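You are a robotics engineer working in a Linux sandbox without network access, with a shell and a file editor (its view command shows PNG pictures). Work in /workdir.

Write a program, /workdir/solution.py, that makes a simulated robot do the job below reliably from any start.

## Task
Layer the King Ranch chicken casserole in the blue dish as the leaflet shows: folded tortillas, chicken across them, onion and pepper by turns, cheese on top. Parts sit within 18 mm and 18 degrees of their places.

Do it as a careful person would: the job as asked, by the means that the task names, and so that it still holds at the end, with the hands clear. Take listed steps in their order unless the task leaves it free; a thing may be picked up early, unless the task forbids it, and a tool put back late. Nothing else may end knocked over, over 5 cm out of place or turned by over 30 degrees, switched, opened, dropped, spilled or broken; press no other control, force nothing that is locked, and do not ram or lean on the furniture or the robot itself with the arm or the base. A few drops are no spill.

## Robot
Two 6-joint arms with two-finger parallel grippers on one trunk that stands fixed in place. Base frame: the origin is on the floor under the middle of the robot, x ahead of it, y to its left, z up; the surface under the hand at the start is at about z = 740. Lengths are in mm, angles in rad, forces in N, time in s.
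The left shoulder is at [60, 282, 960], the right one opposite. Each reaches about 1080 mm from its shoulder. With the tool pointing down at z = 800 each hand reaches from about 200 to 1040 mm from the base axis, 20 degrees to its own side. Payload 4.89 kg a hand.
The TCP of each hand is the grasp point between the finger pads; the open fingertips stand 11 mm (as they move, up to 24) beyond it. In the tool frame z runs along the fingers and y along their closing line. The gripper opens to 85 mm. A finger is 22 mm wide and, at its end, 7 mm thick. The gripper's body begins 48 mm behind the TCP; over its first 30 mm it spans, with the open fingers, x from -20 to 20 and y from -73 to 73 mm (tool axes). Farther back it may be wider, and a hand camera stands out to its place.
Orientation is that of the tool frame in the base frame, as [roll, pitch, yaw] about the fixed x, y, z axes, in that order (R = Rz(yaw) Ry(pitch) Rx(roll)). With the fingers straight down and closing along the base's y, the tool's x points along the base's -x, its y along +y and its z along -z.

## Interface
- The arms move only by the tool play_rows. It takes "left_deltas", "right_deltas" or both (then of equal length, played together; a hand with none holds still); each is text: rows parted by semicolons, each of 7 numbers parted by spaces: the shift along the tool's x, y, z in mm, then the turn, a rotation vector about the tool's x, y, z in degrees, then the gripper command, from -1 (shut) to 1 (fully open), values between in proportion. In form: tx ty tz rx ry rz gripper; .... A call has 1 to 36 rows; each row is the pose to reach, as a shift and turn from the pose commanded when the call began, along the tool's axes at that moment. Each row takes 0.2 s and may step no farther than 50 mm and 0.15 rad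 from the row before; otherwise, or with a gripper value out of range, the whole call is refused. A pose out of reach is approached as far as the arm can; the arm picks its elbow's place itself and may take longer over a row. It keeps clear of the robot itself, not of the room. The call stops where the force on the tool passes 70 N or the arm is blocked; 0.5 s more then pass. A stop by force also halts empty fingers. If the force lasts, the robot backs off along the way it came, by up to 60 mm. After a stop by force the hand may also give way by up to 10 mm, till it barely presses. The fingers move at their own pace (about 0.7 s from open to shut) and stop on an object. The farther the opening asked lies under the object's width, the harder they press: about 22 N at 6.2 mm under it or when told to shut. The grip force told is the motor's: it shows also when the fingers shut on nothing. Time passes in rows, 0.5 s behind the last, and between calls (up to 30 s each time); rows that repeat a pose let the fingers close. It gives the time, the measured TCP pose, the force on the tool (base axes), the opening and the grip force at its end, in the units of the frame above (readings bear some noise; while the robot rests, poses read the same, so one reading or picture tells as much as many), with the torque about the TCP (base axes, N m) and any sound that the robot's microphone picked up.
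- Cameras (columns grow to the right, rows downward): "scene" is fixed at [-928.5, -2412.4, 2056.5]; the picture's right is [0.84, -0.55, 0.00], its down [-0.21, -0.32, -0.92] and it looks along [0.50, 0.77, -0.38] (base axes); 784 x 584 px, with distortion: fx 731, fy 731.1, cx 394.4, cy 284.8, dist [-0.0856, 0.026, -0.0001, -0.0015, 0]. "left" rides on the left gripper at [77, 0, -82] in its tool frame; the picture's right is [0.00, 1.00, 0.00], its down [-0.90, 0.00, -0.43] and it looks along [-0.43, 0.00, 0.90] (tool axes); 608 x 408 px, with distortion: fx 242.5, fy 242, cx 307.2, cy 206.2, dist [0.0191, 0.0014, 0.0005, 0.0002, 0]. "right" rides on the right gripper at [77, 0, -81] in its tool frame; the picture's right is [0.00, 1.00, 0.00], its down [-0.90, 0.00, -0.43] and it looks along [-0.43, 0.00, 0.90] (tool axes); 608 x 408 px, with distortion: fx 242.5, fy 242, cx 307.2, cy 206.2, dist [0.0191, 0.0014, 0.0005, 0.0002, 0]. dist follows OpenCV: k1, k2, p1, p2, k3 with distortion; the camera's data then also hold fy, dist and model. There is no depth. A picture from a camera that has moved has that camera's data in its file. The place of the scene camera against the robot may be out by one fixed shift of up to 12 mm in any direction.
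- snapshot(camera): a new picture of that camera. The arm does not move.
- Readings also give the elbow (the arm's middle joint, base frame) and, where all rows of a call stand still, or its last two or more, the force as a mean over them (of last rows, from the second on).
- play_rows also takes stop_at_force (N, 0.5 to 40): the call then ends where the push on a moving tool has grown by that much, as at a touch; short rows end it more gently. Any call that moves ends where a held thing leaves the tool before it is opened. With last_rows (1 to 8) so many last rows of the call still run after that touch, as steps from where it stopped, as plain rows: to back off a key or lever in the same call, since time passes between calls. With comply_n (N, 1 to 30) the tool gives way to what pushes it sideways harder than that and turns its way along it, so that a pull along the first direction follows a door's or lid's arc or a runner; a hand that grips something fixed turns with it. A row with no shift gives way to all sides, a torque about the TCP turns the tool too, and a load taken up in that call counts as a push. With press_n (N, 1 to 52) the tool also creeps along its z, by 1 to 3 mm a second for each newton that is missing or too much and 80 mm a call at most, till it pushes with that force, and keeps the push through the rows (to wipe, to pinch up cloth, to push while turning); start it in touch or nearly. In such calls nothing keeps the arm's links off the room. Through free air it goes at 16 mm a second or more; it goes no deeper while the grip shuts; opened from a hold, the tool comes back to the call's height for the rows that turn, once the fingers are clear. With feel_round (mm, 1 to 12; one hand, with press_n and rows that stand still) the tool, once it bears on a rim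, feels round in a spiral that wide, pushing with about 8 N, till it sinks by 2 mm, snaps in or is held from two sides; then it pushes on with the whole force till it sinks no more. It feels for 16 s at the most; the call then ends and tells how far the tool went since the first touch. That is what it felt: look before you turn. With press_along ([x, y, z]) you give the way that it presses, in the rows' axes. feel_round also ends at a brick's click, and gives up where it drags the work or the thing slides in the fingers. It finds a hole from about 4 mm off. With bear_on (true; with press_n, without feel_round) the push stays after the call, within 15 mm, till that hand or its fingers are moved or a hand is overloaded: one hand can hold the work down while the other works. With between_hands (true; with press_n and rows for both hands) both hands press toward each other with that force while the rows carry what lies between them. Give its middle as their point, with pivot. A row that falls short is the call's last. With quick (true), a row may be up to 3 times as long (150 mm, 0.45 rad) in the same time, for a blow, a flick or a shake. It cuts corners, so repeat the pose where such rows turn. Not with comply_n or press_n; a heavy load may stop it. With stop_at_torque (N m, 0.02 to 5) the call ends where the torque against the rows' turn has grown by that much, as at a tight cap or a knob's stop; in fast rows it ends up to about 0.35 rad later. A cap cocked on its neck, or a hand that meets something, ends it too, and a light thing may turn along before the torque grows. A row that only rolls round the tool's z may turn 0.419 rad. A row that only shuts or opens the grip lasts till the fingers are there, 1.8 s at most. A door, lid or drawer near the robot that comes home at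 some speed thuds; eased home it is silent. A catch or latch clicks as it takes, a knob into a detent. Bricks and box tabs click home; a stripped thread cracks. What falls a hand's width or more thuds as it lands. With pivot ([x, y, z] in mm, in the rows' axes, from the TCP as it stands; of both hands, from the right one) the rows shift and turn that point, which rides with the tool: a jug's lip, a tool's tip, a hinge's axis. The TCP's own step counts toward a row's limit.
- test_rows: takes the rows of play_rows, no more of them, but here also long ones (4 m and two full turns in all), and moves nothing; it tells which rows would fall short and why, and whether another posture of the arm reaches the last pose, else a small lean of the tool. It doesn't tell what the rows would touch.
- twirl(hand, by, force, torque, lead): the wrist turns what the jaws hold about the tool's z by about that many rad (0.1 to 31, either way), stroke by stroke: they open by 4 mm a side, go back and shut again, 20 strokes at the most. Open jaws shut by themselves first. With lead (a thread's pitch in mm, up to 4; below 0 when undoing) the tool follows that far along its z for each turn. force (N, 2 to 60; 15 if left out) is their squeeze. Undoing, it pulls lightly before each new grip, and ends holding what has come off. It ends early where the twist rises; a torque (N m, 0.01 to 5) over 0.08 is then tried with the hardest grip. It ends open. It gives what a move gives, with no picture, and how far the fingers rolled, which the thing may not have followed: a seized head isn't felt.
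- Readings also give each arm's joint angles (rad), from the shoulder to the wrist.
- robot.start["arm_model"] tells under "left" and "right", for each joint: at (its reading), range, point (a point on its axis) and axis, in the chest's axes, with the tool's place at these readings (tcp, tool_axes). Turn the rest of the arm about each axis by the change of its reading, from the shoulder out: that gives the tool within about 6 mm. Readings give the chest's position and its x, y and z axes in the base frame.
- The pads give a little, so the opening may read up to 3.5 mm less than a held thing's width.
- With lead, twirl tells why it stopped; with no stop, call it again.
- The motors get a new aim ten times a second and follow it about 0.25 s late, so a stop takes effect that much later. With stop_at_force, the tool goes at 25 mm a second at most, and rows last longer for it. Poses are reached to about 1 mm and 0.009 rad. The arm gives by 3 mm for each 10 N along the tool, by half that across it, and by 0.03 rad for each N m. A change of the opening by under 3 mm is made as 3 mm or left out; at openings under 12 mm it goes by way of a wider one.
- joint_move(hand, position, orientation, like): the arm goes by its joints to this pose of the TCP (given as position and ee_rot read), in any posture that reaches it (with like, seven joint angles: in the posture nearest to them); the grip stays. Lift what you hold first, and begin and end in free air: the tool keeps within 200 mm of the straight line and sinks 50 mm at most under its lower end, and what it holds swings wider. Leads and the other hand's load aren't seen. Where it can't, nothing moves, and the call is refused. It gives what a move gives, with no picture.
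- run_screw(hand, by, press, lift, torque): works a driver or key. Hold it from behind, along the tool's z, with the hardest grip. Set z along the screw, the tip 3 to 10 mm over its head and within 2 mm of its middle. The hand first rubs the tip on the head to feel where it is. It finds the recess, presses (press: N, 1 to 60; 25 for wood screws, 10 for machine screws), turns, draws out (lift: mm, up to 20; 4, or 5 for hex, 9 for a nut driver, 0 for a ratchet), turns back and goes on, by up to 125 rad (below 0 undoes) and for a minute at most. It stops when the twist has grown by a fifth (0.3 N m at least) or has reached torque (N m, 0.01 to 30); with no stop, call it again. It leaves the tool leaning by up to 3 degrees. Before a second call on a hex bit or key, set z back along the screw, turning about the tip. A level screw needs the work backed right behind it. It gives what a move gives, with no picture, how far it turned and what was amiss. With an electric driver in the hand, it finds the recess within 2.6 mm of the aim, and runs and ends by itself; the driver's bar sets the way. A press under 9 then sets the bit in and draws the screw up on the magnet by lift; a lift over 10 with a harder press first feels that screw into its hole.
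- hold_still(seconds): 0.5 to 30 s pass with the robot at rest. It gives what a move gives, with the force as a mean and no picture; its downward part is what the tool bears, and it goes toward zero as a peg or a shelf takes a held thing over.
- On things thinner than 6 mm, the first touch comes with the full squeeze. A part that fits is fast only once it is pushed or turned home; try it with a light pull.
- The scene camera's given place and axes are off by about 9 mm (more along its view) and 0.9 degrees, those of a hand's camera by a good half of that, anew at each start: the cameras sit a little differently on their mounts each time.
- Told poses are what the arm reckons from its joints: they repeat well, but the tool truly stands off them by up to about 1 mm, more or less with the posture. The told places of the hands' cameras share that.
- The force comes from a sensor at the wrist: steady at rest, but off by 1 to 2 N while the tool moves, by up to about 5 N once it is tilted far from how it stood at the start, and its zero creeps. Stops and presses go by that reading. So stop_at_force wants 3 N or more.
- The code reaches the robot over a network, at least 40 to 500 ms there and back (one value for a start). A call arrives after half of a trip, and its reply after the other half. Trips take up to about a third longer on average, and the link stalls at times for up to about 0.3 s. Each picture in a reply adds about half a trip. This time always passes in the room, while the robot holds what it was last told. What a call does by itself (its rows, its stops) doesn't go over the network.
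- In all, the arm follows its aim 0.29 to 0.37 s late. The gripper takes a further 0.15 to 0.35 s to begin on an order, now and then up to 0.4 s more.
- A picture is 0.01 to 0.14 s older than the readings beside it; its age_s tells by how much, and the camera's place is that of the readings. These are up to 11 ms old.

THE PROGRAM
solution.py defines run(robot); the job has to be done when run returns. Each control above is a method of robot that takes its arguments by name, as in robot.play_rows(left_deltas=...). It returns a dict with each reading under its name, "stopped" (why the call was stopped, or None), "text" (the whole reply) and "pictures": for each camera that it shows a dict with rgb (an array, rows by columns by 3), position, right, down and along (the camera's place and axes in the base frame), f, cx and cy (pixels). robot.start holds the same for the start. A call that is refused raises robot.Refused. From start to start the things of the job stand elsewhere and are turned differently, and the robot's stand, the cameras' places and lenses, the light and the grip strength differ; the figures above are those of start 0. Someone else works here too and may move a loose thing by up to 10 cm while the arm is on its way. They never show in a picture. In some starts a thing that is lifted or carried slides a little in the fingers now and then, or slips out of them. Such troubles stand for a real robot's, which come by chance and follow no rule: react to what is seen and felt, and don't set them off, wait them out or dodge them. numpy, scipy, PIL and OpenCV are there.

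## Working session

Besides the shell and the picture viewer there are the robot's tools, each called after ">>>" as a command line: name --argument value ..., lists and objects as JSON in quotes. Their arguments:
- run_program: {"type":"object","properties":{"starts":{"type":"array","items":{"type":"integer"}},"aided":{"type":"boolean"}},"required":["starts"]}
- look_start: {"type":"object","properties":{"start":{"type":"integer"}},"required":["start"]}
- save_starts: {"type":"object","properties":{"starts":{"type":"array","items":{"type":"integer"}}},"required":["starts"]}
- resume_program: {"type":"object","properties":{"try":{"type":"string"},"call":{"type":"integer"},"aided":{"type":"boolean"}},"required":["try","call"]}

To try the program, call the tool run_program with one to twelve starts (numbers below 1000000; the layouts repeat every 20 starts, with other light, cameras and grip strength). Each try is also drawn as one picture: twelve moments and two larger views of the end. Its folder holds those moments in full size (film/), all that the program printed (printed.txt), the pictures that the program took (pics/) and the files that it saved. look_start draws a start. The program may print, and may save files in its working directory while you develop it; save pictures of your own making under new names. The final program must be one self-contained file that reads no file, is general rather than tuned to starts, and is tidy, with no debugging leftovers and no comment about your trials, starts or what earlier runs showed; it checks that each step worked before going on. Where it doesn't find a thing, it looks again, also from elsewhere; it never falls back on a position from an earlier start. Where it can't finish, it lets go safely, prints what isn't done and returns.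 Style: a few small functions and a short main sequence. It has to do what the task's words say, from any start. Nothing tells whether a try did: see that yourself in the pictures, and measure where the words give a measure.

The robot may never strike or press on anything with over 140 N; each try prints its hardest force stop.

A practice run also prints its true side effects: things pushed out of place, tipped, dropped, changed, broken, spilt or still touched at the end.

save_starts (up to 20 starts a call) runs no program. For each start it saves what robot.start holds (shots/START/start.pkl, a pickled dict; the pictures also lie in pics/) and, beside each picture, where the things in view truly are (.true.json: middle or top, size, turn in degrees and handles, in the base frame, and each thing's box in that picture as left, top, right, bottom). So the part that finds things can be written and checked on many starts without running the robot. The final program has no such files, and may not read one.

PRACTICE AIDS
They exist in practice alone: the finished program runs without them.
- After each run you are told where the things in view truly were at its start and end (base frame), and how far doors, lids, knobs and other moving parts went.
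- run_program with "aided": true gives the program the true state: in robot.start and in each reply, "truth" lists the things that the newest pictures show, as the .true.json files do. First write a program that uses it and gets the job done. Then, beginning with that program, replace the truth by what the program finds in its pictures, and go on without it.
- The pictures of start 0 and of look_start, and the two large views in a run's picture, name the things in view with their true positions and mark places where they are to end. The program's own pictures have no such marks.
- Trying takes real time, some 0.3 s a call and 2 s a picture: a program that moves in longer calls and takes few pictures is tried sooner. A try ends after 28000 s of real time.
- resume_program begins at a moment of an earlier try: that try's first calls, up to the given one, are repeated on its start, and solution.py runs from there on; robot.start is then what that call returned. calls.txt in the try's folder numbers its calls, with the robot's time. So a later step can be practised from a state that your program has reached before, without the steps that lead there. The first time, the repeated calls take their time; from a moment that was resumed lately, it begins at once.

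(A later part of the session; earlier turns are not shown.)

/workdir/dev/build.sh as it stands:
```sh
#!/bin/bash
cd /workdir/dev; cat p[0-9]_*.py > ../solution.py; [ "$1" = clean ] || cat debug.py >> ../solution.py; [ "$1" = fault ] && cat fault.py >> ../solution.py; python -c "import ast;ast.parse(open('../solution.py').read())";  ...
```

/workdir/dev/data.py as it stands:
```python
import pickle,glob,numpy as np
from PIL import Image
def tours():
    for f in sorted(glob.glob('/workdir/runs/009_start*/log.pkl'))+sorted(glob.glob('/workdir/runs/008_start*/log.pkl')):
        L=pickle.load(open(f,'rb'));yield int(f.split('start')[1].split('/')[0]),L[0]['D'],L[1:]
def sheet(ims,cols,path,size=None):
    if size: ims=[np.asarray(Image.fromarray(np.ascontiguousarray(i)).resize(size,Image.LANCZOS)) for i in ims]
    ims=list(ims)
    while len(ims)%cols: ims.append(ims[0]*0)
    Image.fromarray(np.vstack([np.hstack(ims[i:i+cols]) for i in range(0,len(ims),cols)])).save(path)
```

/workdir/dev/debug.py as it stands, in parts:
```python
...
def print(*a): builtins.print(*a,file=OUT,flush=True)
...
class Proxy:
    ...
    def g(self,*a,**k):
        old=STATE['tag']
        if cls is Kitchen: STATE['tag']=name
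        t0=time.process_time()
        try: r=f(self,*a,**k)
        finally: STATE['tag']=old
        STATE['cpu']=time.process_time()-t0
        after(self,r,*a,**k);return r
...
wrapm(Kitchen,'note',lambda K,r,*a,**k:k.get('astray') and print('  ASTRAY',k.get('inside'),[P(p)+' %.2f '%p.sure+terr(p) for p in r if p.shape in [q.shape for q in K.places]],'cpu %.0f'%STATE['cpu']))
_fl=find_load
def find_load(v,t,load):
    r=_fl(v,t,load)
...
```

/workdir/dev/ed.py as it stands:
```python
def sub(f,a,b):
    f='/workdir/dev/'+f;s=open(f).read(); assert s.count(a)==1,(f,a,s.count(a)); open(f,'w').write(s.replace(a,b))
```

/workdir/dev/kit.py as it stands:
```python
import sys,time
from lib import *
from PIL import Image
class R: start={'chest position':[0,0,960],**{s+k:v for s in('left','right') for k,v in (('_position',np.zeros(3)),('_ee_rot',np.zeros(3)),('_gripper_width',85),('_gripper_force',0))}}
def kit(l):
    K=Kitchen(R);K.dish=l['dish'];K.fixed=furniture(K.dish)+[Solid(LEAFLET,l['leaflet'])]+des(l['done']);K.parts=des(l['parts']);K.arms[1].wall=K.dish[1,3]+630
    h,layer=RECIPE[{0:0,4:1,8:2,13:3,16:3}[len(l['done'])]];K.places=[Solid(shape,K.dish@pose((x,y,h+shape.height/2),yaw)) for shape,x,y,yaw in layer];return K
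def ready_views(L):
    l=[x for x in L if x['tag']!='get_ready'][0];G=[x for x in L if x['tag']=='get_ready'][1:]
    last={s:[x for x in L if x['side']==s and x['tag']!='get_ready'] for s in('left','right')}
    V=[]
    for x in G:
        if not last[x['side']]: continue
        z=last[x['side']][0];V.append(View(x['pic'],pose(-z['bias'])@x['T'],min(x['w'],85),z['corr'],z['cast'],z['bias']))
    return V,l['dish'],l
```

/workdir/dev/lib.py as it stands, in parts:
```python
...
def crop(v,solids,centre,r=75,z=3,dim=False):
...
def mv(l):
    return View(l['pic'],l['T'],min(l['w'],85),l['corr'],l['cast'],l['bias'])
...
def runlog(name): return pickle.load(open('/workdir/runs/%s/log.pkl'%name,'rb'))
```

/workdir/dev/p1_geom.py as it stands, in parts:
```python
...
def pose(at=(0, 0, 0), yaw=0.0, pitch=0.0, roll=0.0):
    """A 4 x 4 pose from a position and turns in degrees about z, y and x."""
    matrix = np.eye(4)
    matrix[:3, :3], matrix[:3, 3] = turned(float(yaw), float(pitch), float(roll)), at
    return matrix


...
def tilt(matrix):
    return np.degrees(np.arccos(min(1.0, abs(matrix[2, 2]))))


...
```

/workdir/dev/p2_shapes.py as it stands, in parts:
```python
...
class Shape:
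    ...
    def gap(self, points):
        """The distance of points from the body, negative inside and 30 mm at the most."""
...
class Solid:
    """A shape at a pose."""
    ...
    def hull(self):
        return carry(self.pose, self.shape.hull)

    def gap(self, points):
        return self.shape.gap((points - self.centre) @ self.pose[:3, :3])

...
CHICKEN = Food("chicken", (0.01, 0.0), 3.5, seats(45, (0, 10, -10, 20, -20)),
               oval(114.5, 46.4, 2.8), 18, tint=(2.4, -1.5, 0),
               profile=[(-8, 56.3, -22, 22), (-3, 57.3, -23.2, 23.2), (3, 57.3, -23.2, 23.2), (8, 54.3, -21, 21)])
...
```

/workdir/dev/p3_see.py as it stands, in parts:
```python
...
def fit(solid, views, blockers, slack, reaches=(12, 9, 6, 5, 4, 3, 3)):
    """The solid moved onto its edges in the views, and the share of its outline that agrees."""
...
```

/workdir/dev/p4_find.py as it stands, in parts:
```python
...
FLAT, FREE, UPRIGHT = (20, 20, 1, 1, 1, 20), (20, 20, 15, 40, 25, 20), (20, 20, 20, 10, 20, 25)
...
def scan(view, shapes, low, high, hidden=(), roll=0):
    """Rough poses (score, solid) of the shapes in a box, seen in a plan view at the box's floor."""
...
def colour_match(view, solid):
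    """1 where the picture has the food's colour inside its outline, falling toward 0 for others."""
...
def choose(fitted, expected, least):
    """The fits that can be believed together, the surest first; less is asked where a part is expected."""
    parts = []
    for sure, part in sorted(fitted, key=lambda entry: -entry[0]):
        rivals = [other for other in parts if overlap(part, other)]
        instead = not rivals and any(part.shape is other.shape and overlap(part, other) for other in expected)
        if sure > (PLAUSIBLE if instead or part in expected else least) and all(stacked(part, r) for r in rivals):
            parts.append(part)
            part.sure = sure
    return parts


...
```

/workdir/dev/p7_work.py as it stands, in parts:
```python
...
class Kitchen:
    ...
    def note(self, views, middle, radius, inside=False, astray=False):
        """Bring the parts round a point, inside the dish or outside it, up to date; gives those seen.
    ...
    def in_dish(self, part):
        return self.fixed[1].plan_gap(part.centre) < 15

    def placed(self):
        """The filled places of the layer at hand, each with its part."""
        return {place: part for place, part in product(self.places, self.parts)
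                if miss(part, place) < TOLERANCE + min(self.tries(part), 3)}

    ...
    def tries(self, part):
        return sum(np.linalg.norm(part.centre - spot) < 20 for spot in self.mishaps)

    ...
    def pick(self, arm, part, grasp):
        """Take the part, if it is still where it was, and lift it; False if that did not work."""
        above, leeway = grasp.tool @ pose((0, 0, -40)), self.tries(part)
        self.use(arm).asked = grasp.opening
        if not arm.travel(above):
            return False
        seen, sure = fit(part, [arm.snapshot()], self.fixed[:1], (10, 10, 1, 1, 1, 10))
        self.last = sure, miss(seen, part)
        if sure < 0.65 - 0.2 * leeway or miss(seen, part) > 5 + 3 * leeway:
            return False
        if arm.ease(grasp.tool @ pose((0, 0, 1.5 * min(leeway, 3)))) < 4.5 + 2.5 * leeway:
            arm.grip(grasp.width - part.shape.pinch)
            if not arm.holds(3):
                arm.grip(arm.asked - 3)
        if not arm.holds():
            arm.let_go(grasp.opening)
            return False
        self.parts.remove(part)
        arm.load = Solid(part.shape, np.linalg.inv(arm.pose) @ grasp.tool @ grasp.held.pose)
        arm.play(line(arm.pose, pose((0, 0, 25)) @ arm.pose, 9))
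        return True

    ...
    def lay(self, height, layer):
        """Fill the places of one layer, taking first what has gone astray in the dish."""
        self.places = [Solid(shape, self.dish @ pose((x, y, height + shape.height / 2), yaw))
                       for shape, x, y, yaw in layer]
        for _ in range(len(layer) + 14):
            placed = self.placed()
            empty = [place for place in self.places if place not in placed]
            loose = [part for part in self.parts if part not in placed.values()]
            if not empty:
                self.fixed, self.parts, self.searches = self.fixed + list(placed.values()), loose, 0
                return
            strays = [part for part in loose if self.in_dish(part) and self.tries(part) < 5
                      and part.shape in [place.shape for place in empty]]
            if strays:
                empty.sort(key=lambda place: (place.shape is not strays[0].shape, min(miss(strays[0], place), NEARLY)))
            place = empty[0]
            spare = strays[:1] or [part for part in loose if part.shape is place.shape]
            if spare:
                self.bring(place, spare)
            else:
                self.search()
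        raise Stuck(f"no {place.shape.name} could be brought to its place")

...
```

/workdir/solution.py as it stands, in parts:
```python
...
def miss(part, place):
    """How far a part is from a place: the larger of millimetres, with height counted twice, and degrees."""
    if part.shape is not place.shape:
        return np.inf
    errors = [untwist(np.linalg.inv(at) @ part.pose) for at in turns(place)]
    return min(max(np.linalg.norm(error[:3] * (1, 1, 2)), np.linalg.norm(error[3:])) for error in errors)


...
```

```bash
cd /workdir; sed -n 40,90p runs/020_start27/log.txt | cut -c1-260; cd dev; cat > /tmp/c1.py <<'E'
import sys;sys.path.insert(0,'/workdir/dev')
from kit import *
L=runlog('020_start27')
idx=[i for i,l in enumerate(L) if l['truth'] and any(t['name']=='chicken piece' and t['centre'][2]>825 and not l['load'] for t in l['truth'])]
print(idx,[ (L[i]['tag'],L[i]['n']) for i in idx])
E
python /tmp/c1.py
```

```text
  seen tor 1 34 769 y0 t0 | tor 1 95 768 y1 t1 | tor 1 -94 769 y-1 t1 | tor -1 -33 769 y-0 t0
  truth fol -2 -32 769 y-90 t0 | fol 0 95 769 y-89 t0 | fol -1 -92 769 y-90 t0 | fol 0 34 769 y-90 t0
  plan 4 chicken@[ 34.  62. 785.] y90 t0 -> right cost 1.8 open 59 tilt 0 held [-0.   0.  15.4]  cpu 0
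#118 t=289 examine chicken@[ -50.2 -256.   762.7] y90 t0 1.00 err [ 0.3 -0.4 -0.3] tilt 0
  plan 1 chicken@[ 34.  62. 785.] y90 t0 -> right cost 1.8 open 59 tilt 0 held [-0.   0.  15.4]  cpu 0
   grip 41.5 -> 43.6 7.0N
  pick True last 0.95 1.1
   grip 41.5 -> 41.2 0.0N
  FAULT dropped at [ -19.7 -137.9  867.7]
  put None
  ASTRAY None ['chicken@[ 227.3 -274.5  765.1] y150 t8 0.96 err [ 3.8 -1.9  2.1] tilt 0', 'chicken@[  99.3 -241.   762.6] y91 t0 0.92 err [ 0.8 -1.5 -0.4] tilt 0', 'chicken@[  30.2 -256.6  762.7] y90 t1 0.90 err [ 0.7 -1.  -0.3] tilt 0'] cpu 7
  ASTRAY True [] cpu 10
  ASTRAY None ['chicken@[  99.  -240.9  762.9] y91 t0 0.91 err [ 0.5 -1.3 -0.1] tilt 0'] cpu 12
  seen 
  truth 
  plan 3 chicken@[ 34.  62. 785.] y90 t0 -> right cost 2.8 open 59 tilt 8 held [-0.   0.  16.4]  cpu 0
#146 t=367 examine chicken@[ 224.  -272.7  762.7] y149 t1 0.96 err [ 0.5 -0.2 -0.3] tilt 0
  plan 1 chicken@[ 34.  62. 785.] y90 t0 -> right cost 1.9 open 59 tilt 1 held [-0.   0.  15.4]  cpu 0
   grip 41.5 -> 43.6 7.1N
  pick True last 0.94 1.5
   inhand err [-0.5 -0.4 -0.1] yaw -0 tilt 4 5 
   grip 50.0 -> 50.4 0.0N
  put chicken@[ 34.  62. 785.] y90 t0
  seen chi 35 62 785 y88 t0
  truth chi -20 -137 835 y-90 t0 | chi 34 62 785 y88 t0
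  plan 2 chicken@[-34.  62. 785.] y90 t0 -> right cost 3.3 open 54 tilt 1 held [-0.   0.  15.4]  cpu 0
#166 t=412 examine chicken@[  29.9 -256.   762.5] y90 t1 0.99 err [ 0.4 -0.4 -0.5] tilt 0
  plan 1 chicken@[-34.  62. 785.] y90 t0 -> right cost 3.3 open 54 tilt 1 held [-0.   0.  15.4]  cpu 0
  pick False last 0.17 3.1
  plan 2 chicken@[-34.  62. 785.] y90 t0 -> right cost 3.3 open 54 tilt 0 held [-0.   0.  15.4]  cpu 0
#174 t=430 examine chicken@[  99.  -240.4  762.5] y91 t0 0.98 err [ 0.5 -0.8 -0.5] tilt 0
  plan 1 chicken@[-34.  62. 785.] y90 t0 -> right cost 1.8 open 59 tilt 0 held [-0.   0.  15.4]  cpu 0
   grip 41.5 -> 43.6 7.0N
  pick True last 0.95 0.7
   inhand err [-1.1 -0.7 -0.2] yaw -0 tilt 5 5 
   grip 50.0 -> 50.4 0.0N
  put chicken@[-34.  62. 785.] y90 t0
  seen chi 35 62 785 y88 t0 | chi -33 62 785 y90 t0
  truth chi -20 -137 835 y-90 t0 | chi -35 62 785 y90 t0 | chi 34 62 785 y88 t0
  plan 1 chicken@[ 34. -62. 785.] y90 t0 -> right cost 2.8 open 59 tilt 0 held [-0.   0.  17.4]  cpu 0
#194 t=473 examine chicken@[ -40.  -230.2  762.5] y92 t0 1.00 err [ 0.5 -0.6 -0.5] tilt 0
  plan 1 chicken@[ 34. -62. 785.] y90 t0 -> right cost 2.8 open 59 tilt 0 held [-0.   0.  17.4]  cpu 0
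   grip 41.5 -> 43.6 7.8N
  pick True last 0.95 1.1
   inhand err [-0.6  0.5 -0.1] yaw 0 tilt 2 0 
   grip 50.0 -> 50.1 0.1N
  put chicken@[ 34. -62. 785.] y90 t0
  seen chi 34 -62 785 y90 t0 | chi 35 63 785 y87 t0 | chi -33 64 785 y90 t0 | chi -22 -84 803 y106 t31
  truth chi -23 -84 800 y-74 t40 | chi 33 -62 785 y-90 t0 | chi -35 64 785 y90 t0 | chi 34 63 785 y88 t0
  plan 1 chicken@[-34. -62. 785.] y90 t0 -> right cost 4.0 open 59 tilt 31 held [-10.    0.   15.4]  cpu 0
#214 t=515 examine chicken@[-22.2 -84.4 804. ] y106 t39 0.77 err [ 0.3 -0.9  4. ] tilt 40
[47, 48, 49, 50, 51, 52, 53, 54, 55, 56, 57, 59, 60, 61, 62, 63, 64, 65, 66, 67, 68, 70, 71, 72, 73, 74, 75] [('deliver', 128), ('deliver', 130), ('deliver', 132), ('inspect', 134), ('inspect', 136), ('inspect', 138), ('inspect', 140), ('examine', 142), ('examine', 144), ('examine', 146), ('pick', 148), ('inspect', 158), ('inspect', 160), ('examine', 162), ('examine', 164), ('examine', 166), ('pick', 168), ('examine', 170), ('examine', 172), ('examine', 174), ('pick', 176), ('inspect', 186), ('inspect', 188), ('examine', 190), ('examine', 192), ('examine', 194), ('pick', 196)]
```

```bash
cd /workdir/dev; cat > /tmp/c2.py <<'E'
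import sys;sys.path.insert(0,'/workdir/dev')
from kit import *
L=runlog('020_start27')
ims=[]
for i in range(47,54):
    l=L[i];t=[t for t in l['truth'] if t['name']=='chicken piece' and t['centre'][2]>825][0]
    so=Solid(CHICKEN,pose(t['centre'],t['yaw']))
    v=mv(l);ims.append(crop(v,[so],so.centre,r=90,z=2))
    p,s=fit(so,[v],[],FLAT);print(i,t,'%.2f'%s,colour_match(v,p))
ims.append(np.zeros_like(ims[0]))
Image.fromarray(np.vstack([np.hstack(ims[:4]),np.hstack(ims[4:])])).save('/tmp/c2.png')
K=kit(L[50]);V=[mv(l) for l in L[50:54]]
import time
for height in (35,70):
  for v in V:
    low=np.r_[K.dish[:2,3]-(220,270),K.dish[2,3]+height+9];high=K.dish[:2,3]+(220,270)
    print(height,[('%.2f'%s,(g.centre-K.dish[:3,3]*(1,1,0)).round()) for s,g in scan(v,[CHICKEN],low,high)[:5]])
E
python /tmp/c2.py
```

```text
47 {'name': 'chicken piece', 'centre': [611.0, -167.0, 835.0], 'size': [115.0, 45.0, 18.0], 'yaw': -90.0, 'tilt': 0, 'foot_top_z': [826.0, 844.0]} 0.75 0.9730759045078782
48 {'name': 'chicken piece', 'centre': [611.0, -167.0, 835.0], 'size': [115.0, 45.0, 18.0], 'yaw': -90.0, 'tilt': 0, 'foot_top_z': [826.0, 844.0]} 0.82 1.0
49 {'name': 'chicken piece', 'centre': [611.0, -167.0, 835.0], 'size': [115.0, 45.0, 18.0], 'yaw': -90.0, 'tilt': 0, 'foot_top_z': [826.0, 844.0]} 0.89 1.0
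50 {'name': 'chicken piece', 'centre': [611.0, -167.0, 835.0], 'size': [115.0, 45.0, 18.0], 'yaw': -90.0, 'tilt': 0, 'foot_top_z': [826.0, 844.0]} 0.86 1.0
51 {'name': 'chicken piece', 'centre': [611.0, -167.0, 835.0], 'size': [115.0, 45.0, 18.0], 'yaw': -90.0, 'tilt': 0, 'foot_top_z': [826.0, 844.0]} 0.67 1.0
52 {'name': 'chicken piece', 'centre': [611.0, -167.0, 835.0], 'size': [115.0, 45.0, 18.0], 'yaw': -90.0, 'tilt': 0, 'foot_top_z': [826.0, 844.0]} 0.77 0.3566090188728335
53 {'name': 'chicken piece', 'centre': [611.0, -167.0, 835.0], 'size': [115.0, 45.0, 18.0], 'yaw': -90.0, 'tilt': 0, 'foot_top_z': [826.0, 844.0]} 0.69 0.95
35 [('0.77', array([  8.,  87., 798.])), ('0.77', array([137.,  72., 798.])), ('0.76', array([131.,  45., 798.])), ('0.66', array([-22.,  90., 798.])), ('0.65', array([  5.,  30., 798.]))]
35 [('0.76', array([  8.,  78., 798.])), ('0.76', array([131., -33., 798.])), ('0.74', array([  77., -210.,  798.])), ('0.73', array([-25.,  78., 798.])), ('0.63', array([  5., -93., 798.]))]
35 [('0.72', array([134.,  69., 798.])), ('0.71', array([-25.,  87., 798.])), ('0.69', array([ -7., -33., 798.])), ('0.63', array([-10.,  24., 798.])), ('0.60', array([131., -21., 798.]))]
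35 [('0.79', array([  83., -213.,  798.])), ('0.74', array([ 11.,  87., 798.])), ('0.70', array([134.,  36., 798.])), ('0.69', array([  8., -33., 798.])), ('0.67', array([ -10., -153.,  798.]))]
70 [('0.76', array([104.,  57., 833.])), ('0.76', array([-19.,  84., 833.])), ('0.69', array([ 17.,  84., 833.])), ('0.57', array([-13., -93., 833.])), ('0.55', array([ -19., -132.,  833.]))]
70 [('0.76', array([ -19., -141.,  833.])), ('0.76', array([-16.,  57., 833.])), ('0.65', array([  68., -207.,  833.])), ('0.59', array([-25., -84., 833.])), ('0.58', array([101., -39., 833.]))]
70 [('0.72', array([ -16., -177.,  833.])), ('0.69', array([-34.,  75., 833.])), ('0.68', array([ -16., -144.,  833.])), ('0.66', array([ 95.,  45., 833.])), ('0.55', array([-55.,  48., 833.]))]
70 [('0.77', array([110.,  36., 833.])), ('0.75', array([ -16., -141.,  833.])), ('0.72', array([110., -30., 833.])), ('0.70', array([ -4.,  78., 833.])), ('0.69', array([ -19., -114.,  833.]))]
```

View /tmp/c2.png

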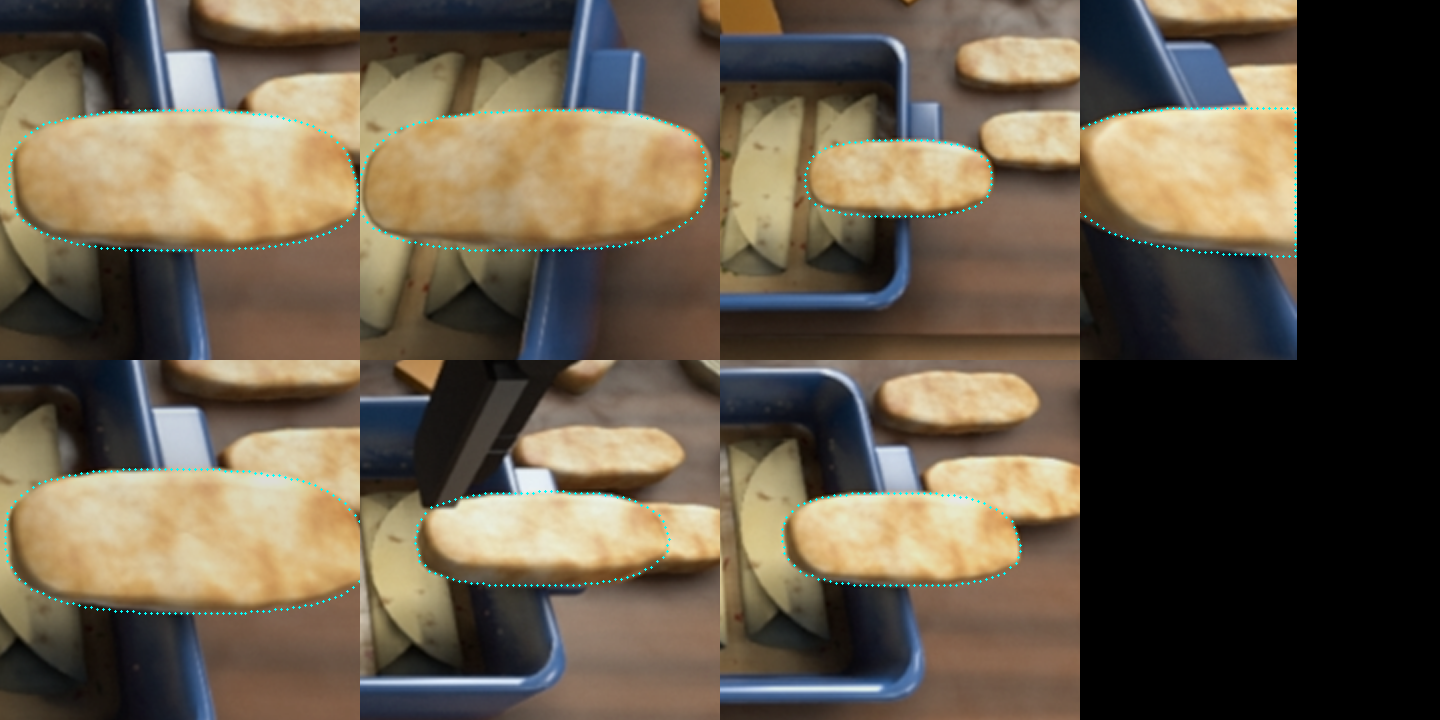

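```bash
cd /workdir/dev; cat > /tmp/c3.py <<'E'
import sys;sys.path.insert(0,'/workdir/dev')
import lib
from kit import *
L=runlog('020_start27')
K=kit(L[50]);V=[mv(l) for l in L[50:54]];D=K.dish[:3,3]*(1,1,0)
_r=lib.refine
def refine(shape,starts,views,fixed,nb=()):
    s,p=_r(shape,starts,views,fixed,nb)
    if np.linalg.norm((starts[0][0][:3,3]-D)[:2]-(-20,-137))<50: print(starts[0][0][:3,3]-D,'->','%.2f'%s,p.centre-D,'t%.0f'%tilt(p.pose),len(views))
    return s,p
lib.refine=refine
print([(p.centre-D) for p in K.note(V,K.dish[:3,3],280,inside=True,astray=True)])
so=Solid(CHICKEN,pose((611,-167,835),90))
for sl in (FLAT,FREE):
  p,s=fit(so,V,K.fixed[:1],sl);print(s,p.centre-D,tilt(p.pose),gap(p.hull(),K.fixed).min())
E
python /tmp/c3.py
```

```text
[ -19. -141.  833.] -> 0.71 [ -17.6 -138.8  833. ] t0 4
[ -16. -141.  833.] -> 0.71 [ -17.6 -138.8  833. ] t0 4
[ -19. -114.  833.] -> 0.68 [ -16.9 -140.   832.4] t2 4
[ -10. -153.  798.] -> 0.70 [ -18.1 -138.8  839.9] t20 4
[ -10. -159.  798.] -> 0.69 [ -16.6 -140.6  831.2] t1 4
[ -13. -144.  798.] -> 0.22 [ -11.7 -145.2  801.8] t0 4
[ -16. -177.  833.] -> 0.70 [ -17.7 -143.8  833.4] t9 3
[ -10. -123.  798.] -> 0.39 [ -18.1 -123.9  836.9] t18 4
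[ -10. -123.  785.] -> 0.35 [  -6.7 -126.5  787.5] t0 4
[]
0.6585822580247177 [ -18.2 -137.3  834.1] 0.025510079247460054 -0.9265935069463538
0.7287843991203441 [ -16.7 -140.4  829.6] 1.2649132443183109 -4.0
```

```bash
cd /workdir/dev; cp p*.py old/ ; python - <<'E'
from ed import sub
sub('p7_work.py','''        self.last = sure, miss(seen, part)
''','')
sub('p4_find.py','''            part.sure = sure
''','')
sub('p7_work.py','''        """Fill the places of one layer, taking first what has gone astray in the dish."""''',
'''        """Fill the places of one layer, seeing first to what is lost or has gone astray in the dish."""''')
sub('p7_work.py','''            loose = [part for part in self.parts if part not in placed.values()]
            if not empty:
                self.fixed, self.parts, self.searches = self.fixed + list(placed.values()), loose, 0
                return
            strays = [part for part in loose if self.in_dish(part) and self.tries(part) < 5
                      and part.shape in [place.shape for place in empty]]
''','''            loose = [part for part in self.parts if part not in placed.values()]
            if not empty:
                self.fixed, self.parts, self.searches = self.fixed + list(placed.values()), loose, 0
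                return
            wanted = [part for part in loose if part.shape in [place.shape for place in empty]]
            strays = [part for part in wanted if self.in_dish(part) and self.tries(part) < 5]
''')
sub('p7_work.py','''            spare = strays[:1] or [part for part in loose if part.shape is place.shape]
            if spare:
''','''            spare = strays[:1] or [part for part in wanted if part.shape is place.shape]
            if spare and (len(wanted) >= len(empty) or self.searches >= 2):
''')
sub('debug.py','''_fl=find_load
''','''_ch=choose
def choose(fitted,e,l):
    for s,p in fitted: p.sure=s
    return _ch(fitted,e,l)
_fit=fit
def fit(so,*a):
    r=_fit(so,*a)
    if STATE['tag']=='pick': STATE['K'].last=r[1],miss(r[0],so)
    return r
_fl=find_load
''')
E
./build.sh; awk 'length>120{print FILENAME": "FNR": "length}' p*.py; python -m pyflakes ../solution.py 2>&1 | head; grep -h "^dish" ../runs/01[5-7]*/log.txt | cut -c1-170 | awk '{print $(NF-8),$(NF-7),$(NF-6),$(NF-5),$(NF-4),$(NF-3),$(NF-2)}' | sort | uniq -c
```

```text
1283 ../solution.py
python3.13: No module named pyflakes
     14 16 [4, 4, 3, 1, 1, 3]
```

>>> run_program --starts '[53]' --aided true

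```text
start 53: the program ran to its end; ended at 931 s after 388 calls; force stops 0; side effects: none; picture: runs/021_start53/film.png
truly, at the start (base frame, mm): folded tortilla middle [615.0, 245.0, 761.0], turned -90.0 degrees; folded tortilla middle [615.0, 325.0, 761.0], turned -90.0 degrees; folded tortilla middle [785.0, 245.0, 761.0], turned -90.0 degrees; folded tortilla middle [896.0, 371.0, 755.0], turned 0.0 degrees; chicken piece middle [533.0, -207.0, 763.0], turned -13.0 degrees; chicken piece middle [660.0, -236.0, 763.0], turned -90.0 degrees; chicken piece middle [740.0, -236.0, 763.0], turned -90.0 degrees; chicken piece middle [856.0, -237.0, 763.0], turned 176.0 degrees; half onion slice middle [543.0, -398.0, 758.0], turned -121.0 degrees; half onion slice middle [689.0, -399.0, 758.0], turned -157.0 degrees; half onion slice middle [840.0, -327.0, 761.0], turned -40.0 degrees; green pepper strip middle [640.0, 452.0, 752.0], turned 169.0 degrees; red pepper strip middle [745.0, 405.0, 761.0], turned -104.0 degrees; cheese slice middle [804.0, 159.0, 759.0], turned 137.0 degrees; cheese slice middle [792.0, 33.0, 759.0], turned -84.0 degrees; cheese slice middle [823.0, -151.0, 759.0], turned 79.0 degrees
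truly, at the end (base frame, mm): folded tortilla middle [630.0, -12.0, 769.0], turned -91.0 degrees; folded tortilla middle [631.0, 113.0, 769.0], turned -91.0 degrees; folded tortilla middle [630.0, -73.0, 769.0], turned -90.0 degrees; folded tortilla middle [630.0, 52.0, 769.0], turned -89.0 degrees; chicken piece middle [665.0, 81.0, 785.0], turned -90.0 degrees; chicken piece middle [595.0, 82.0, 785.0], turned -90.0 degrees; chicken piece middle [663.0, -42.0, 785.0], turned -91.0 degrees; chicken piece middle [596.0, -43.0, 785.0], turned -90.0 degrees; half onion slice middle [630.0, 19.0, 801.0], turned -90.0 degrees; half onion slice middle [629.0, -71.0, 801.0], turned -90.0 degrees; half onion slice middle [631.0, 117.0, 801.0], turned -91.0 degrees; green pepper strip middle [630.0, 68.0, 801.0], turned -90.0 degrees; red pepper strip middle [631.0, -30.0, 801.0], turned -90.0 degrees; cheese slice middle [630.0, -67.0, 813.0], turned 90.0 degrees; cheese slice middle [631.0, 18.0, 813.0], turned -91.0 degrees; cheese slice middle [630.0, 108.0, 813.0], turned 90.0 degrees
```

```bash
cd /workdir; ls runs | tail -3; wc -l solution.py; grep -E "SLID|STOP|False|GONE|SEARCH|REGRASP|> None|put None|RESULT|Trace|Error|DRAG|FAULT|Not fin|END" runs/021_start53/log.txt | cut -c1-200
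```

```text
020_start35
020_start37
021_start53
1283 solution.py
RESULT worst 8 []
END t=931 cpu=146
```

>>> run_program --starts '[45,49,41,43,54,56]' --aided true

```text
start 45: the program ran to its end; ended at 1262 s after 385 calls; force stops 0; side effects: none; picture: runs/022_start45/film.png
truly, at the start (base frame, mm): folded tortilla middle [565.0, 245.0, 761.0], turned -90.0 degrees; folded tortilla middle [565.0, 325.0, 761.0], turned -90.0 degrees; folded tortilla middle [735.0, 245.0, 761.0], turned -90.0 degrees; folded tortilla middle [840.0, 366.0, 757.0], turned -179.0 degrees; chicken piece middle [530.0, -236.0, 763.0], turned -90.0 degrees; chicken piece middle [607.0, -261.0, 763.0], turned -94.0 degrees; chicken piece middle [690.0, -236.0, 763.0], turned -90.0 degrees; chicken piece middle [770.0, -236.0, 763.0], turned -90.0 degrees; half onion slice middle [450.0, -204.0, 754.0], turned 5.0 degrees; half onion slice middle [654.0, -408.0, 756.0], turned -144.0 degrees; half onion slice middle [791.0, -359.0, 761.0], turned 141.0 degrees; green pepper strip middle [509.0, 414.0, 761.0], turned 169.0 degrees; red pepper strip middle [753.0, 340.0, 761.0], turned -40.0 degrees; cheese slice middle [781.0, 150.0, 759.0], turned -4.0 degrees; cheese slice middle [714.0, 33.0, 759.0], turned 96.0 degrees; cheese slice middle [790.0, -47.0, 759.0], turned -73.0 degrees
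truly, at the end (base frame, mm): folded tortilla middle [580.0, 53.0, 769.0], turned -90.0 degrees; folded tortilla middle [580.0, -73.0, 769.0], turned -90.0 degrees; folded tortilla middle [581.0, 113.0, 769.0], turned -90.0 degrees; folded tortilla middle [840.0, 366.0, 757.0], turned -179.0 degrees; chicken piece middle [530.0, -236.0, 763.0], turned -90.0 degrees; chicken piece middle [607.0, -261.0, 763.0], turned -94.0 degrees; chicken piece middle [690.0, -236.0, 763.0], turned -90.0 degrees; chicken piece middle [770.0, -236.0, 763.0], turned -90.0 degrees; half onion slice middle [450.0, -204.0, 754.0], turned 5.0 degrees; half onion slice middle [654.0, -408.0, 756.0], turned -144.0 degrees; half onion slice middle [791.0, -359.0, 761.0], turned 141.0 degrees; green pepper strip middle [509.0, 414.0, 761.0], turned 169.0 degrees; red pepper strip middle [753.0, 340.0, 761.0], turned -40.0 degrees; cheese slice middle [781.0, 150.0, 759.0], turned -4.0 degrees; cheese slice middle [714.0, 33.0, 759.0], turned 96.0 degrees; cheese slice middle [790.0, -47.0, 759.0], turned -73.0 degrees

start 49: the program ran to its end; ended at 1072 s after 473 calls; force stops 0; side effects: none; picture: runs/022_start49/film.png
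truly, at the start (base frame, mm): folded tortilla middle [615.0, 195.0, 761.0], turned -90.0 degrees; folded tortilla middle [615.0, 275.0, 761.0], turned -90.0 degrees; folded tortilla middle [818.0, 186.0, 761.0], turned -92.0 degrees; folded tortilla middle [897.0, 321.0, 755.0], turned 0.0 degrees; chicken piece middle [563.0, -257.0, 763.0], turned 160.0 degrees; chicken piece middle [660.0, -286.0, 763.0], turned -90.0 degrees; chicken piece middle [740.0, -286.0, 763.0], turned -90.0 degrees; chicken piece middle [858.0, -279.0, 763.0], turned 111.0 degrees; half onion slice middle [595.0, -447.0, 759.0], turned 29.0 degrees; half onion slice middle [700.0, -426.0, 761.0], turned -21.0 degrees; half onion slice middle [892.0, -431.0, 756.0], turned -18.0 degrees; green pepper strip middle [551.0, 404.0, 752.0], turned -159.0 degrees; red pepper strip middle [778.0, 392.0, 758.0], turned -167.0 degrees; cheese slice middle [771.0, -32.0, 759.0], turned -85.0 degrees; cheese slice middle [769.0, -153.0, 759.0], turned -87.0 degrees; cheese slice middle [835.0, -138.0, 759.0], turned -90.0 degrees
truly, at the end (base frame, mm): folded tortilla middle [631.0, 3.0, 769.0], turned -90.0 degrees; folded tortilla middle [631.0, 62.0, 769.0], turned -90.0 degrees; folded tortilla middle [631.0, -124.0, 769.0], turned -91.0 degrees; folded tortilla middle [632.0, -63.0, 769.0], turned -91.0 degrees; chicken piece middle [595.0, -93.0, 785.0], turned 89.0 degrees; chicken piece middle [664.0, -91.0, 785.0], turned -92.0 degrees; chicken piece middle [594.0, 32.0, 785.0], turned 90.0 degrees; chicken piece middle [664.0, 31.0, 785.0], turned 90.0 degrees; half onion slice middle [628.0, -129.0, 801.0], turned -90.0 degrees; half onion slice middle [629.0, 66.0, 801.0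], turned -89.0 degrees; half onion slice middle [631.0, -30.0, 801.0], turned -90.0 degrees; green pepper strip middle [632.0, 17.0, 801.0], turned -90.0 degrees; red pepper strip middle [630.0, -78.0, 801.0], turned -88.0 degrees; cheese slice middle [630.0, -119.0, 813.0], turned -90.0 degrees; cheese slice middle [630.0, -30.0, 813.0], turned -90.0 degrees; cheese slice middle [629.0, 58.0, 813.0], turned 90.0 degrees

start 41: the program ran to its end; ended at 1107 s after 463 calls; force stops 0; side effects: none; picture: runs/022_start41/film.png
truly, at the start (base frame, mm): folded tortilla middle [565.0, 345.0, 761.0], turned -90.0 degrees; folded tortilla middle [565.0, 425.0, 761.0], turned -90.0 degrees; folded tortilla middle [735.0, 345.0, 761.0], turned -90.0 degrees; folded tortilla middle [735.0, 425.0, 761.0], turned -90.0 degrees; chicken piece middle [438.0, -43.0, 749.0], turned 90.0 degrees; chicken piece middle [610.0, -136.0, 763.0], turned -90.0 degrees; chicken piece middle [690.0, -136.0, 763.0], turned -90.0 degrees; chicken piece middle [770.0, -136.0, 763.0], turned -90.0 degrees; half onion slice middle [515.0, -284.0, 761.0], turned 34.0 degrees; half onion slice middle [620.0, -303.0, 756.0], turned 89.0 degrees; half onion slice middle [793.0, -279.0, 761.0], turned 88.0 degrees; green pepper strip middle [478.0, 491.0, 761.0], turned 88.0 degrees; red pepper strip middle [727.0, 547.0, 752.0], turned 4.0 degrees; cheese slice middle [768.0, 242.0, 759.0], turned 173.0 degrees; cheese slice middle [756.0, 127.0, 759.0], turned -11.0 degrees; cheese slice middle [757.0, 39.0, 759.0], turned 87.0 degrees
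truly, at the end (base frame, mm): folded tortilla middle [580.0, 88.0, 769.0], turned -90.0 degrees; folded tortilla middle [580.0, 214.0, 769.0], turned -89.0 degrees; folded tortilla middle [580.0, 27.0, 769.0], turned -90.0 degrees; folded tortilla middle [579.0, 153.0, 769.0], turned -90.0 degrees; chicken piece middle [546.0, 58.0, 785.0], turned 90.0 degrees; chicken piece middle [547.0, 182.0, 785.0], turned -90.0 degrees; chicken piece middle [614.0, 58.0, 785.0], turned -90.0 degrees; chicken piece middle [615.0, 182.0, 785.0], turned -90.0 degrees; half onion slice middle [580.0, 30.0, 801.0], turned -90.0 degrees; half onion slice middle [579.0, 120.0, 801.0], turned -90.0 degrees; half onion slice middle [580.0, 218.0, 801.0], turned -88.0 degrees; green pepper strip middle [578.0, 166.0, 801.0], turned -91.0 degrees; red pepper strip middle [579.0, 70.0, 801.0], turned -89.0 degrees; cheese slice middle [578.0, 118.0, 813.0], turned 90.0 degrees; cheese slice middle [580.0, 33.0, 813.0], turned -90.0 degrees; cheese slice middle [581.0, 208.0, 813.0], turned 90.0 degrees

start 43: the program ran to its end; ended at 844 s after 362 calls; force stops 0; side effects: none; picture: runs/022_start43/film.png
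truly, at the start (base frame, mm): folded tortilla middle [615.0, 195.0, 761.0], turned -90.0 degrees; folded tortilla middle [615.0, 275.0, 761.0], turned -90.0 degrees; folded tortilla middle [785.0, 195.0, 761.0], turned -90.0 degrees; folded tortilla middle [861.0, 280.0, 761.0], turned 75.0 degrees; chicken piece middle [533.0, -294.0, 763.0], turned 160.0 degrees; chicken piece middle [660.0, -286.0, 763.0], turned -90.0 degrees; chicken piece middle [740.0, -286.0, 763.0], turned -90.0 degrees; chicken piece middle [859.0, -279.0, 763.0], turned -96.0 degrees; half onion slice middle [558.0, -409.0, 761.0], turned -91.0 degrees; half onion slice middle [694.0, -411.0, 761.0], turned 31.0 degrees; half onion slice middle [839.0, -438.0, 761.0], turned -161.0 degrees; green pepper strip middle [615.0, 345.0, 761.0], turned -90.0 degrees; red pepper strip middle [682.0, 396.0, 747.0], turned -96.0 degrees; cheese slice middle [844.0, 87.0, 759.0], turned -40.0 degrees; cheese slice middle [867.0, -48.0, 759.0], turned -87.0 degrees; cheese slice middle [827.0, -159.0, 759.0], turned 151.0 degrees
truly, at the end (base frame, mm): folded tortilla middle [630.0, -61.0, 769.0], turned -90.0 degrees; folded tortilla middle [631.0, 64.0, 769.0], turned -90.0 degrees; folded tortilla middle [631.0, 4.0, 769.0], turned -90.0 degrees; folded tortilla middle [630.0, -122.0, 769.0], turned -90.0 degrees; chicken piece middle [595.0, 31.0, 785.0], turned 90.0 degrees; chicken piece middle [664.0, -92.0, 785.0], turned -91.0 degrees; chicken piece middle [595.0, -91.0, 785.0], turned -90.0 degrees; chicken piece middle [661.0, 32.0, 785.0], turned -90.0 degrees; half onion slice middle [631.0, -128.0, 801.0], turned -91.0 degrees; half onion slice middle [629.0, -30.0, 801.0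], turned -90.0 degrees; half onion slice middle [628.0, 66.0, 801.0], turned -90.0 degrees; green pepper strip middle [630.0, 19.0, 801.0], turned -90.0 degrees; red pepper strip middle [631.0, -77.0, 801.0], turned -87.0 degrees; cheese slice middle [631.0, -29.0, 813.0], turned -90.0 degrees; cheese slice middle [629.0, 58.0, 813.0], turned -89.0 degrees; cheese slice middle [629.0, -119.0, 813.0], turned 90.0 degrees

start 54: the program ran to its end; ended at 943 s after 399 calls; force stops 0; side effects: none; picture: runs/022_start54/film.png
truly, at the start (base frame, mm): folded tortilla middle [565.0, 295.0, 761.0], turned -90.0 degrees; folded tortilla middle [520.0, 463.0, 761.0], turned -115.0 degrees; folded tortilla middle [735.0, 295.0, 761.0], turned -90.0 degrees; folded tortilla middle [735.0, 375.0, 761.0], turned -90.0 degrees; chicken piece middle [438.0, -274.0, 749.0], turned -89.0 degrees; chicken piece middle [610.0, -186.0, 763.0], turned -90.0 degrees; chicken piece middle [690.0, -186.0, 763.0], turned -90.0 degrees; chicken piece middle [770.0, -186.0, 763.0], turned -90.0 degrees; half onion slice middle [432.0, -156.0, 753.0], turned 140.0 degrees; half onion slice middle [665.0, -331.0, 761.0], turned -153.0 degrees; half onion slice middle [796.0, -316.0, 761.0], turned 59.0 degrees; green pepper strip middle [458.0, 290.0, 747.0], turned 179.0 degrees; red pepper strip middle [698.0, 489.0, 758.0], turned -131.0 degrees; cheese slice middle [803.0, 198.0, 759.0], turned 131.0 degrees; cheese slice middle [785.0, 70.0, 759.0], turned -90.0 degrees; cheese slice middle [763.0, -67.0, 759.0], turned -168.0 degrees
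truly, at the end (base frame, mm): folded tortilla middle [580.0, 39.0, 769.0], turned -90.0 degrees; folded tortilla middle [581.0, 164.0, 769.0], turned -90.0 degrees; folded tortilla middle [581.0, 103.0, 769.0], turned -90.0 degrees; folded tortilla middle [580.0, -21.0, 769.0], turned -91.0 degrees; chicken piece middle [547.0, 8.0, 785.0], turned -90.0 degrees; chicken piece middle [615.0, 133.0, 785.0], turned -88.0 degrees; chicken piece middle [615.0, 8.0, 785.0], turned -90.0 degrees; chicken piece middle [547.0, 132.0, 785.0], turned -90.0 degrees; half onion slice middle [582.0, 70.0, 801.0], turned -90.0 degrees; half onion slice middle [581.0, 167.0, 801.0], turned -90.0 degrees; half onion slice middle [581.0, -26.0, 801.0], turned -90.0 degrees; green pepper strip middle [580.0, 118.0, 801.0], turned -90.0 degrees; red pepper strip middle [580.0, 24.0, 801.0], turned -92.0 degrees; cheese slice middle [581.0, 69.0, 813.0], turned 90.0 degrees; cheese slice middle [582.0, 159.0, 813.0], turned -91.0 degrees; cheese slice middle [581.0, -18.0, 813.0], turned -90.0 degrees

start 56: the program ran to its end; ended at 859 s after 398 calls; force stops 0; side effects: none; picture: runs/022_start56/film.png
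truly, at the start (base frame, mm): folded tortilla middle [577.0, 249.0, 761.0], turned -90.0 degrees; folded tortilla middle [565.0, 325.0, 761.0], turned -90.0 degrees; folded tortilla middle [735.0, 245.0, 761.0], turned -90.0 degrees; folded tortilla middle [780.0, 412.0, 761.0], turned 41.0 degrees; chicken piece middle [455.0, -362.0, 760.0], turned 1.0 degrees; chicken piece middle [610.0, -236.0, 763.0], turned -90.0 degrees; chicken piece middle [690.0, -236.0, 763.0], turned -90.0 degrees; chicken piece middle [770.0, -236.0, 763.0], turned -90.0 degrees; half onion slice middle [448.0, -214.0, 756.0], turned 21.0 degrees; half onion slice middle [610.0, -387.0, 761.0], turned -140.0 degrees; half onion slice middle [771.0, -378.0, 761.0], turned -62.0 degrees; green pepper strip middle [565.0, 395.0, 761.0], turned -90.0 degrees; red pepper strip middle [673.0, 412.0, 761.0], turned -4.0 degrees; cheese slice middle [785.0, 128.0, 759.0], turned -90.0 degrees; cheese slice middle [727.0, 24.0, 759.0], turned 4.0 degrees; cheese slice middle [755.0, -82.0, 759.0], turned -79.0 degrees
truly, at the end (base frame, mm): folded tortilla middle [581.0, -12.0, 769.0], turned -90.0 degrees; folded tortilla middle [580.0, 113.0, 769.0], turned -90.0 degrees; folded tortilla middle [580.0, -71.0, 769.0], turned -90.0 degrees; folded tortilla middle [578.0, 52.0, 769.0], turned -90.0 degrees; chicken piece middle [547.0, -43.0, 785.0], turned 90.0 degrees; chicken piece middle [614.0, 82.0, 785.0], turned -90.0 degrees; chicken piece middle [615.0, -42.0, 785.0], turned -89.0 degrees; chicken piece middle [546.0, 82.0, 785.0], turned -90.0 degrees; half onion slice middle [581.0, 19.0, 801.0], turned -90.0 degrees; half onion slice middle [580.0, -80.0, 801.0], turned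 -90.0 degrees; half onion slice middle [579.0, 117.0, 801.0], turned -90.0 degrees; green pepper strip middle [581.0, 67.0, 801.0], turned -90.0 degrees; red pepper strip middle [580.0, -30.0, 801.0], turned -90.0 degrees; cheese slice middle [581.0, 20.0, 813.0], turned -90.0 degrees; cheese slice middle [581.0, -68.0, 813.0], turned 90.0 degrees; cheese slice middle [581.0, 108.0, 813.0], turned -90.0 degrees
```

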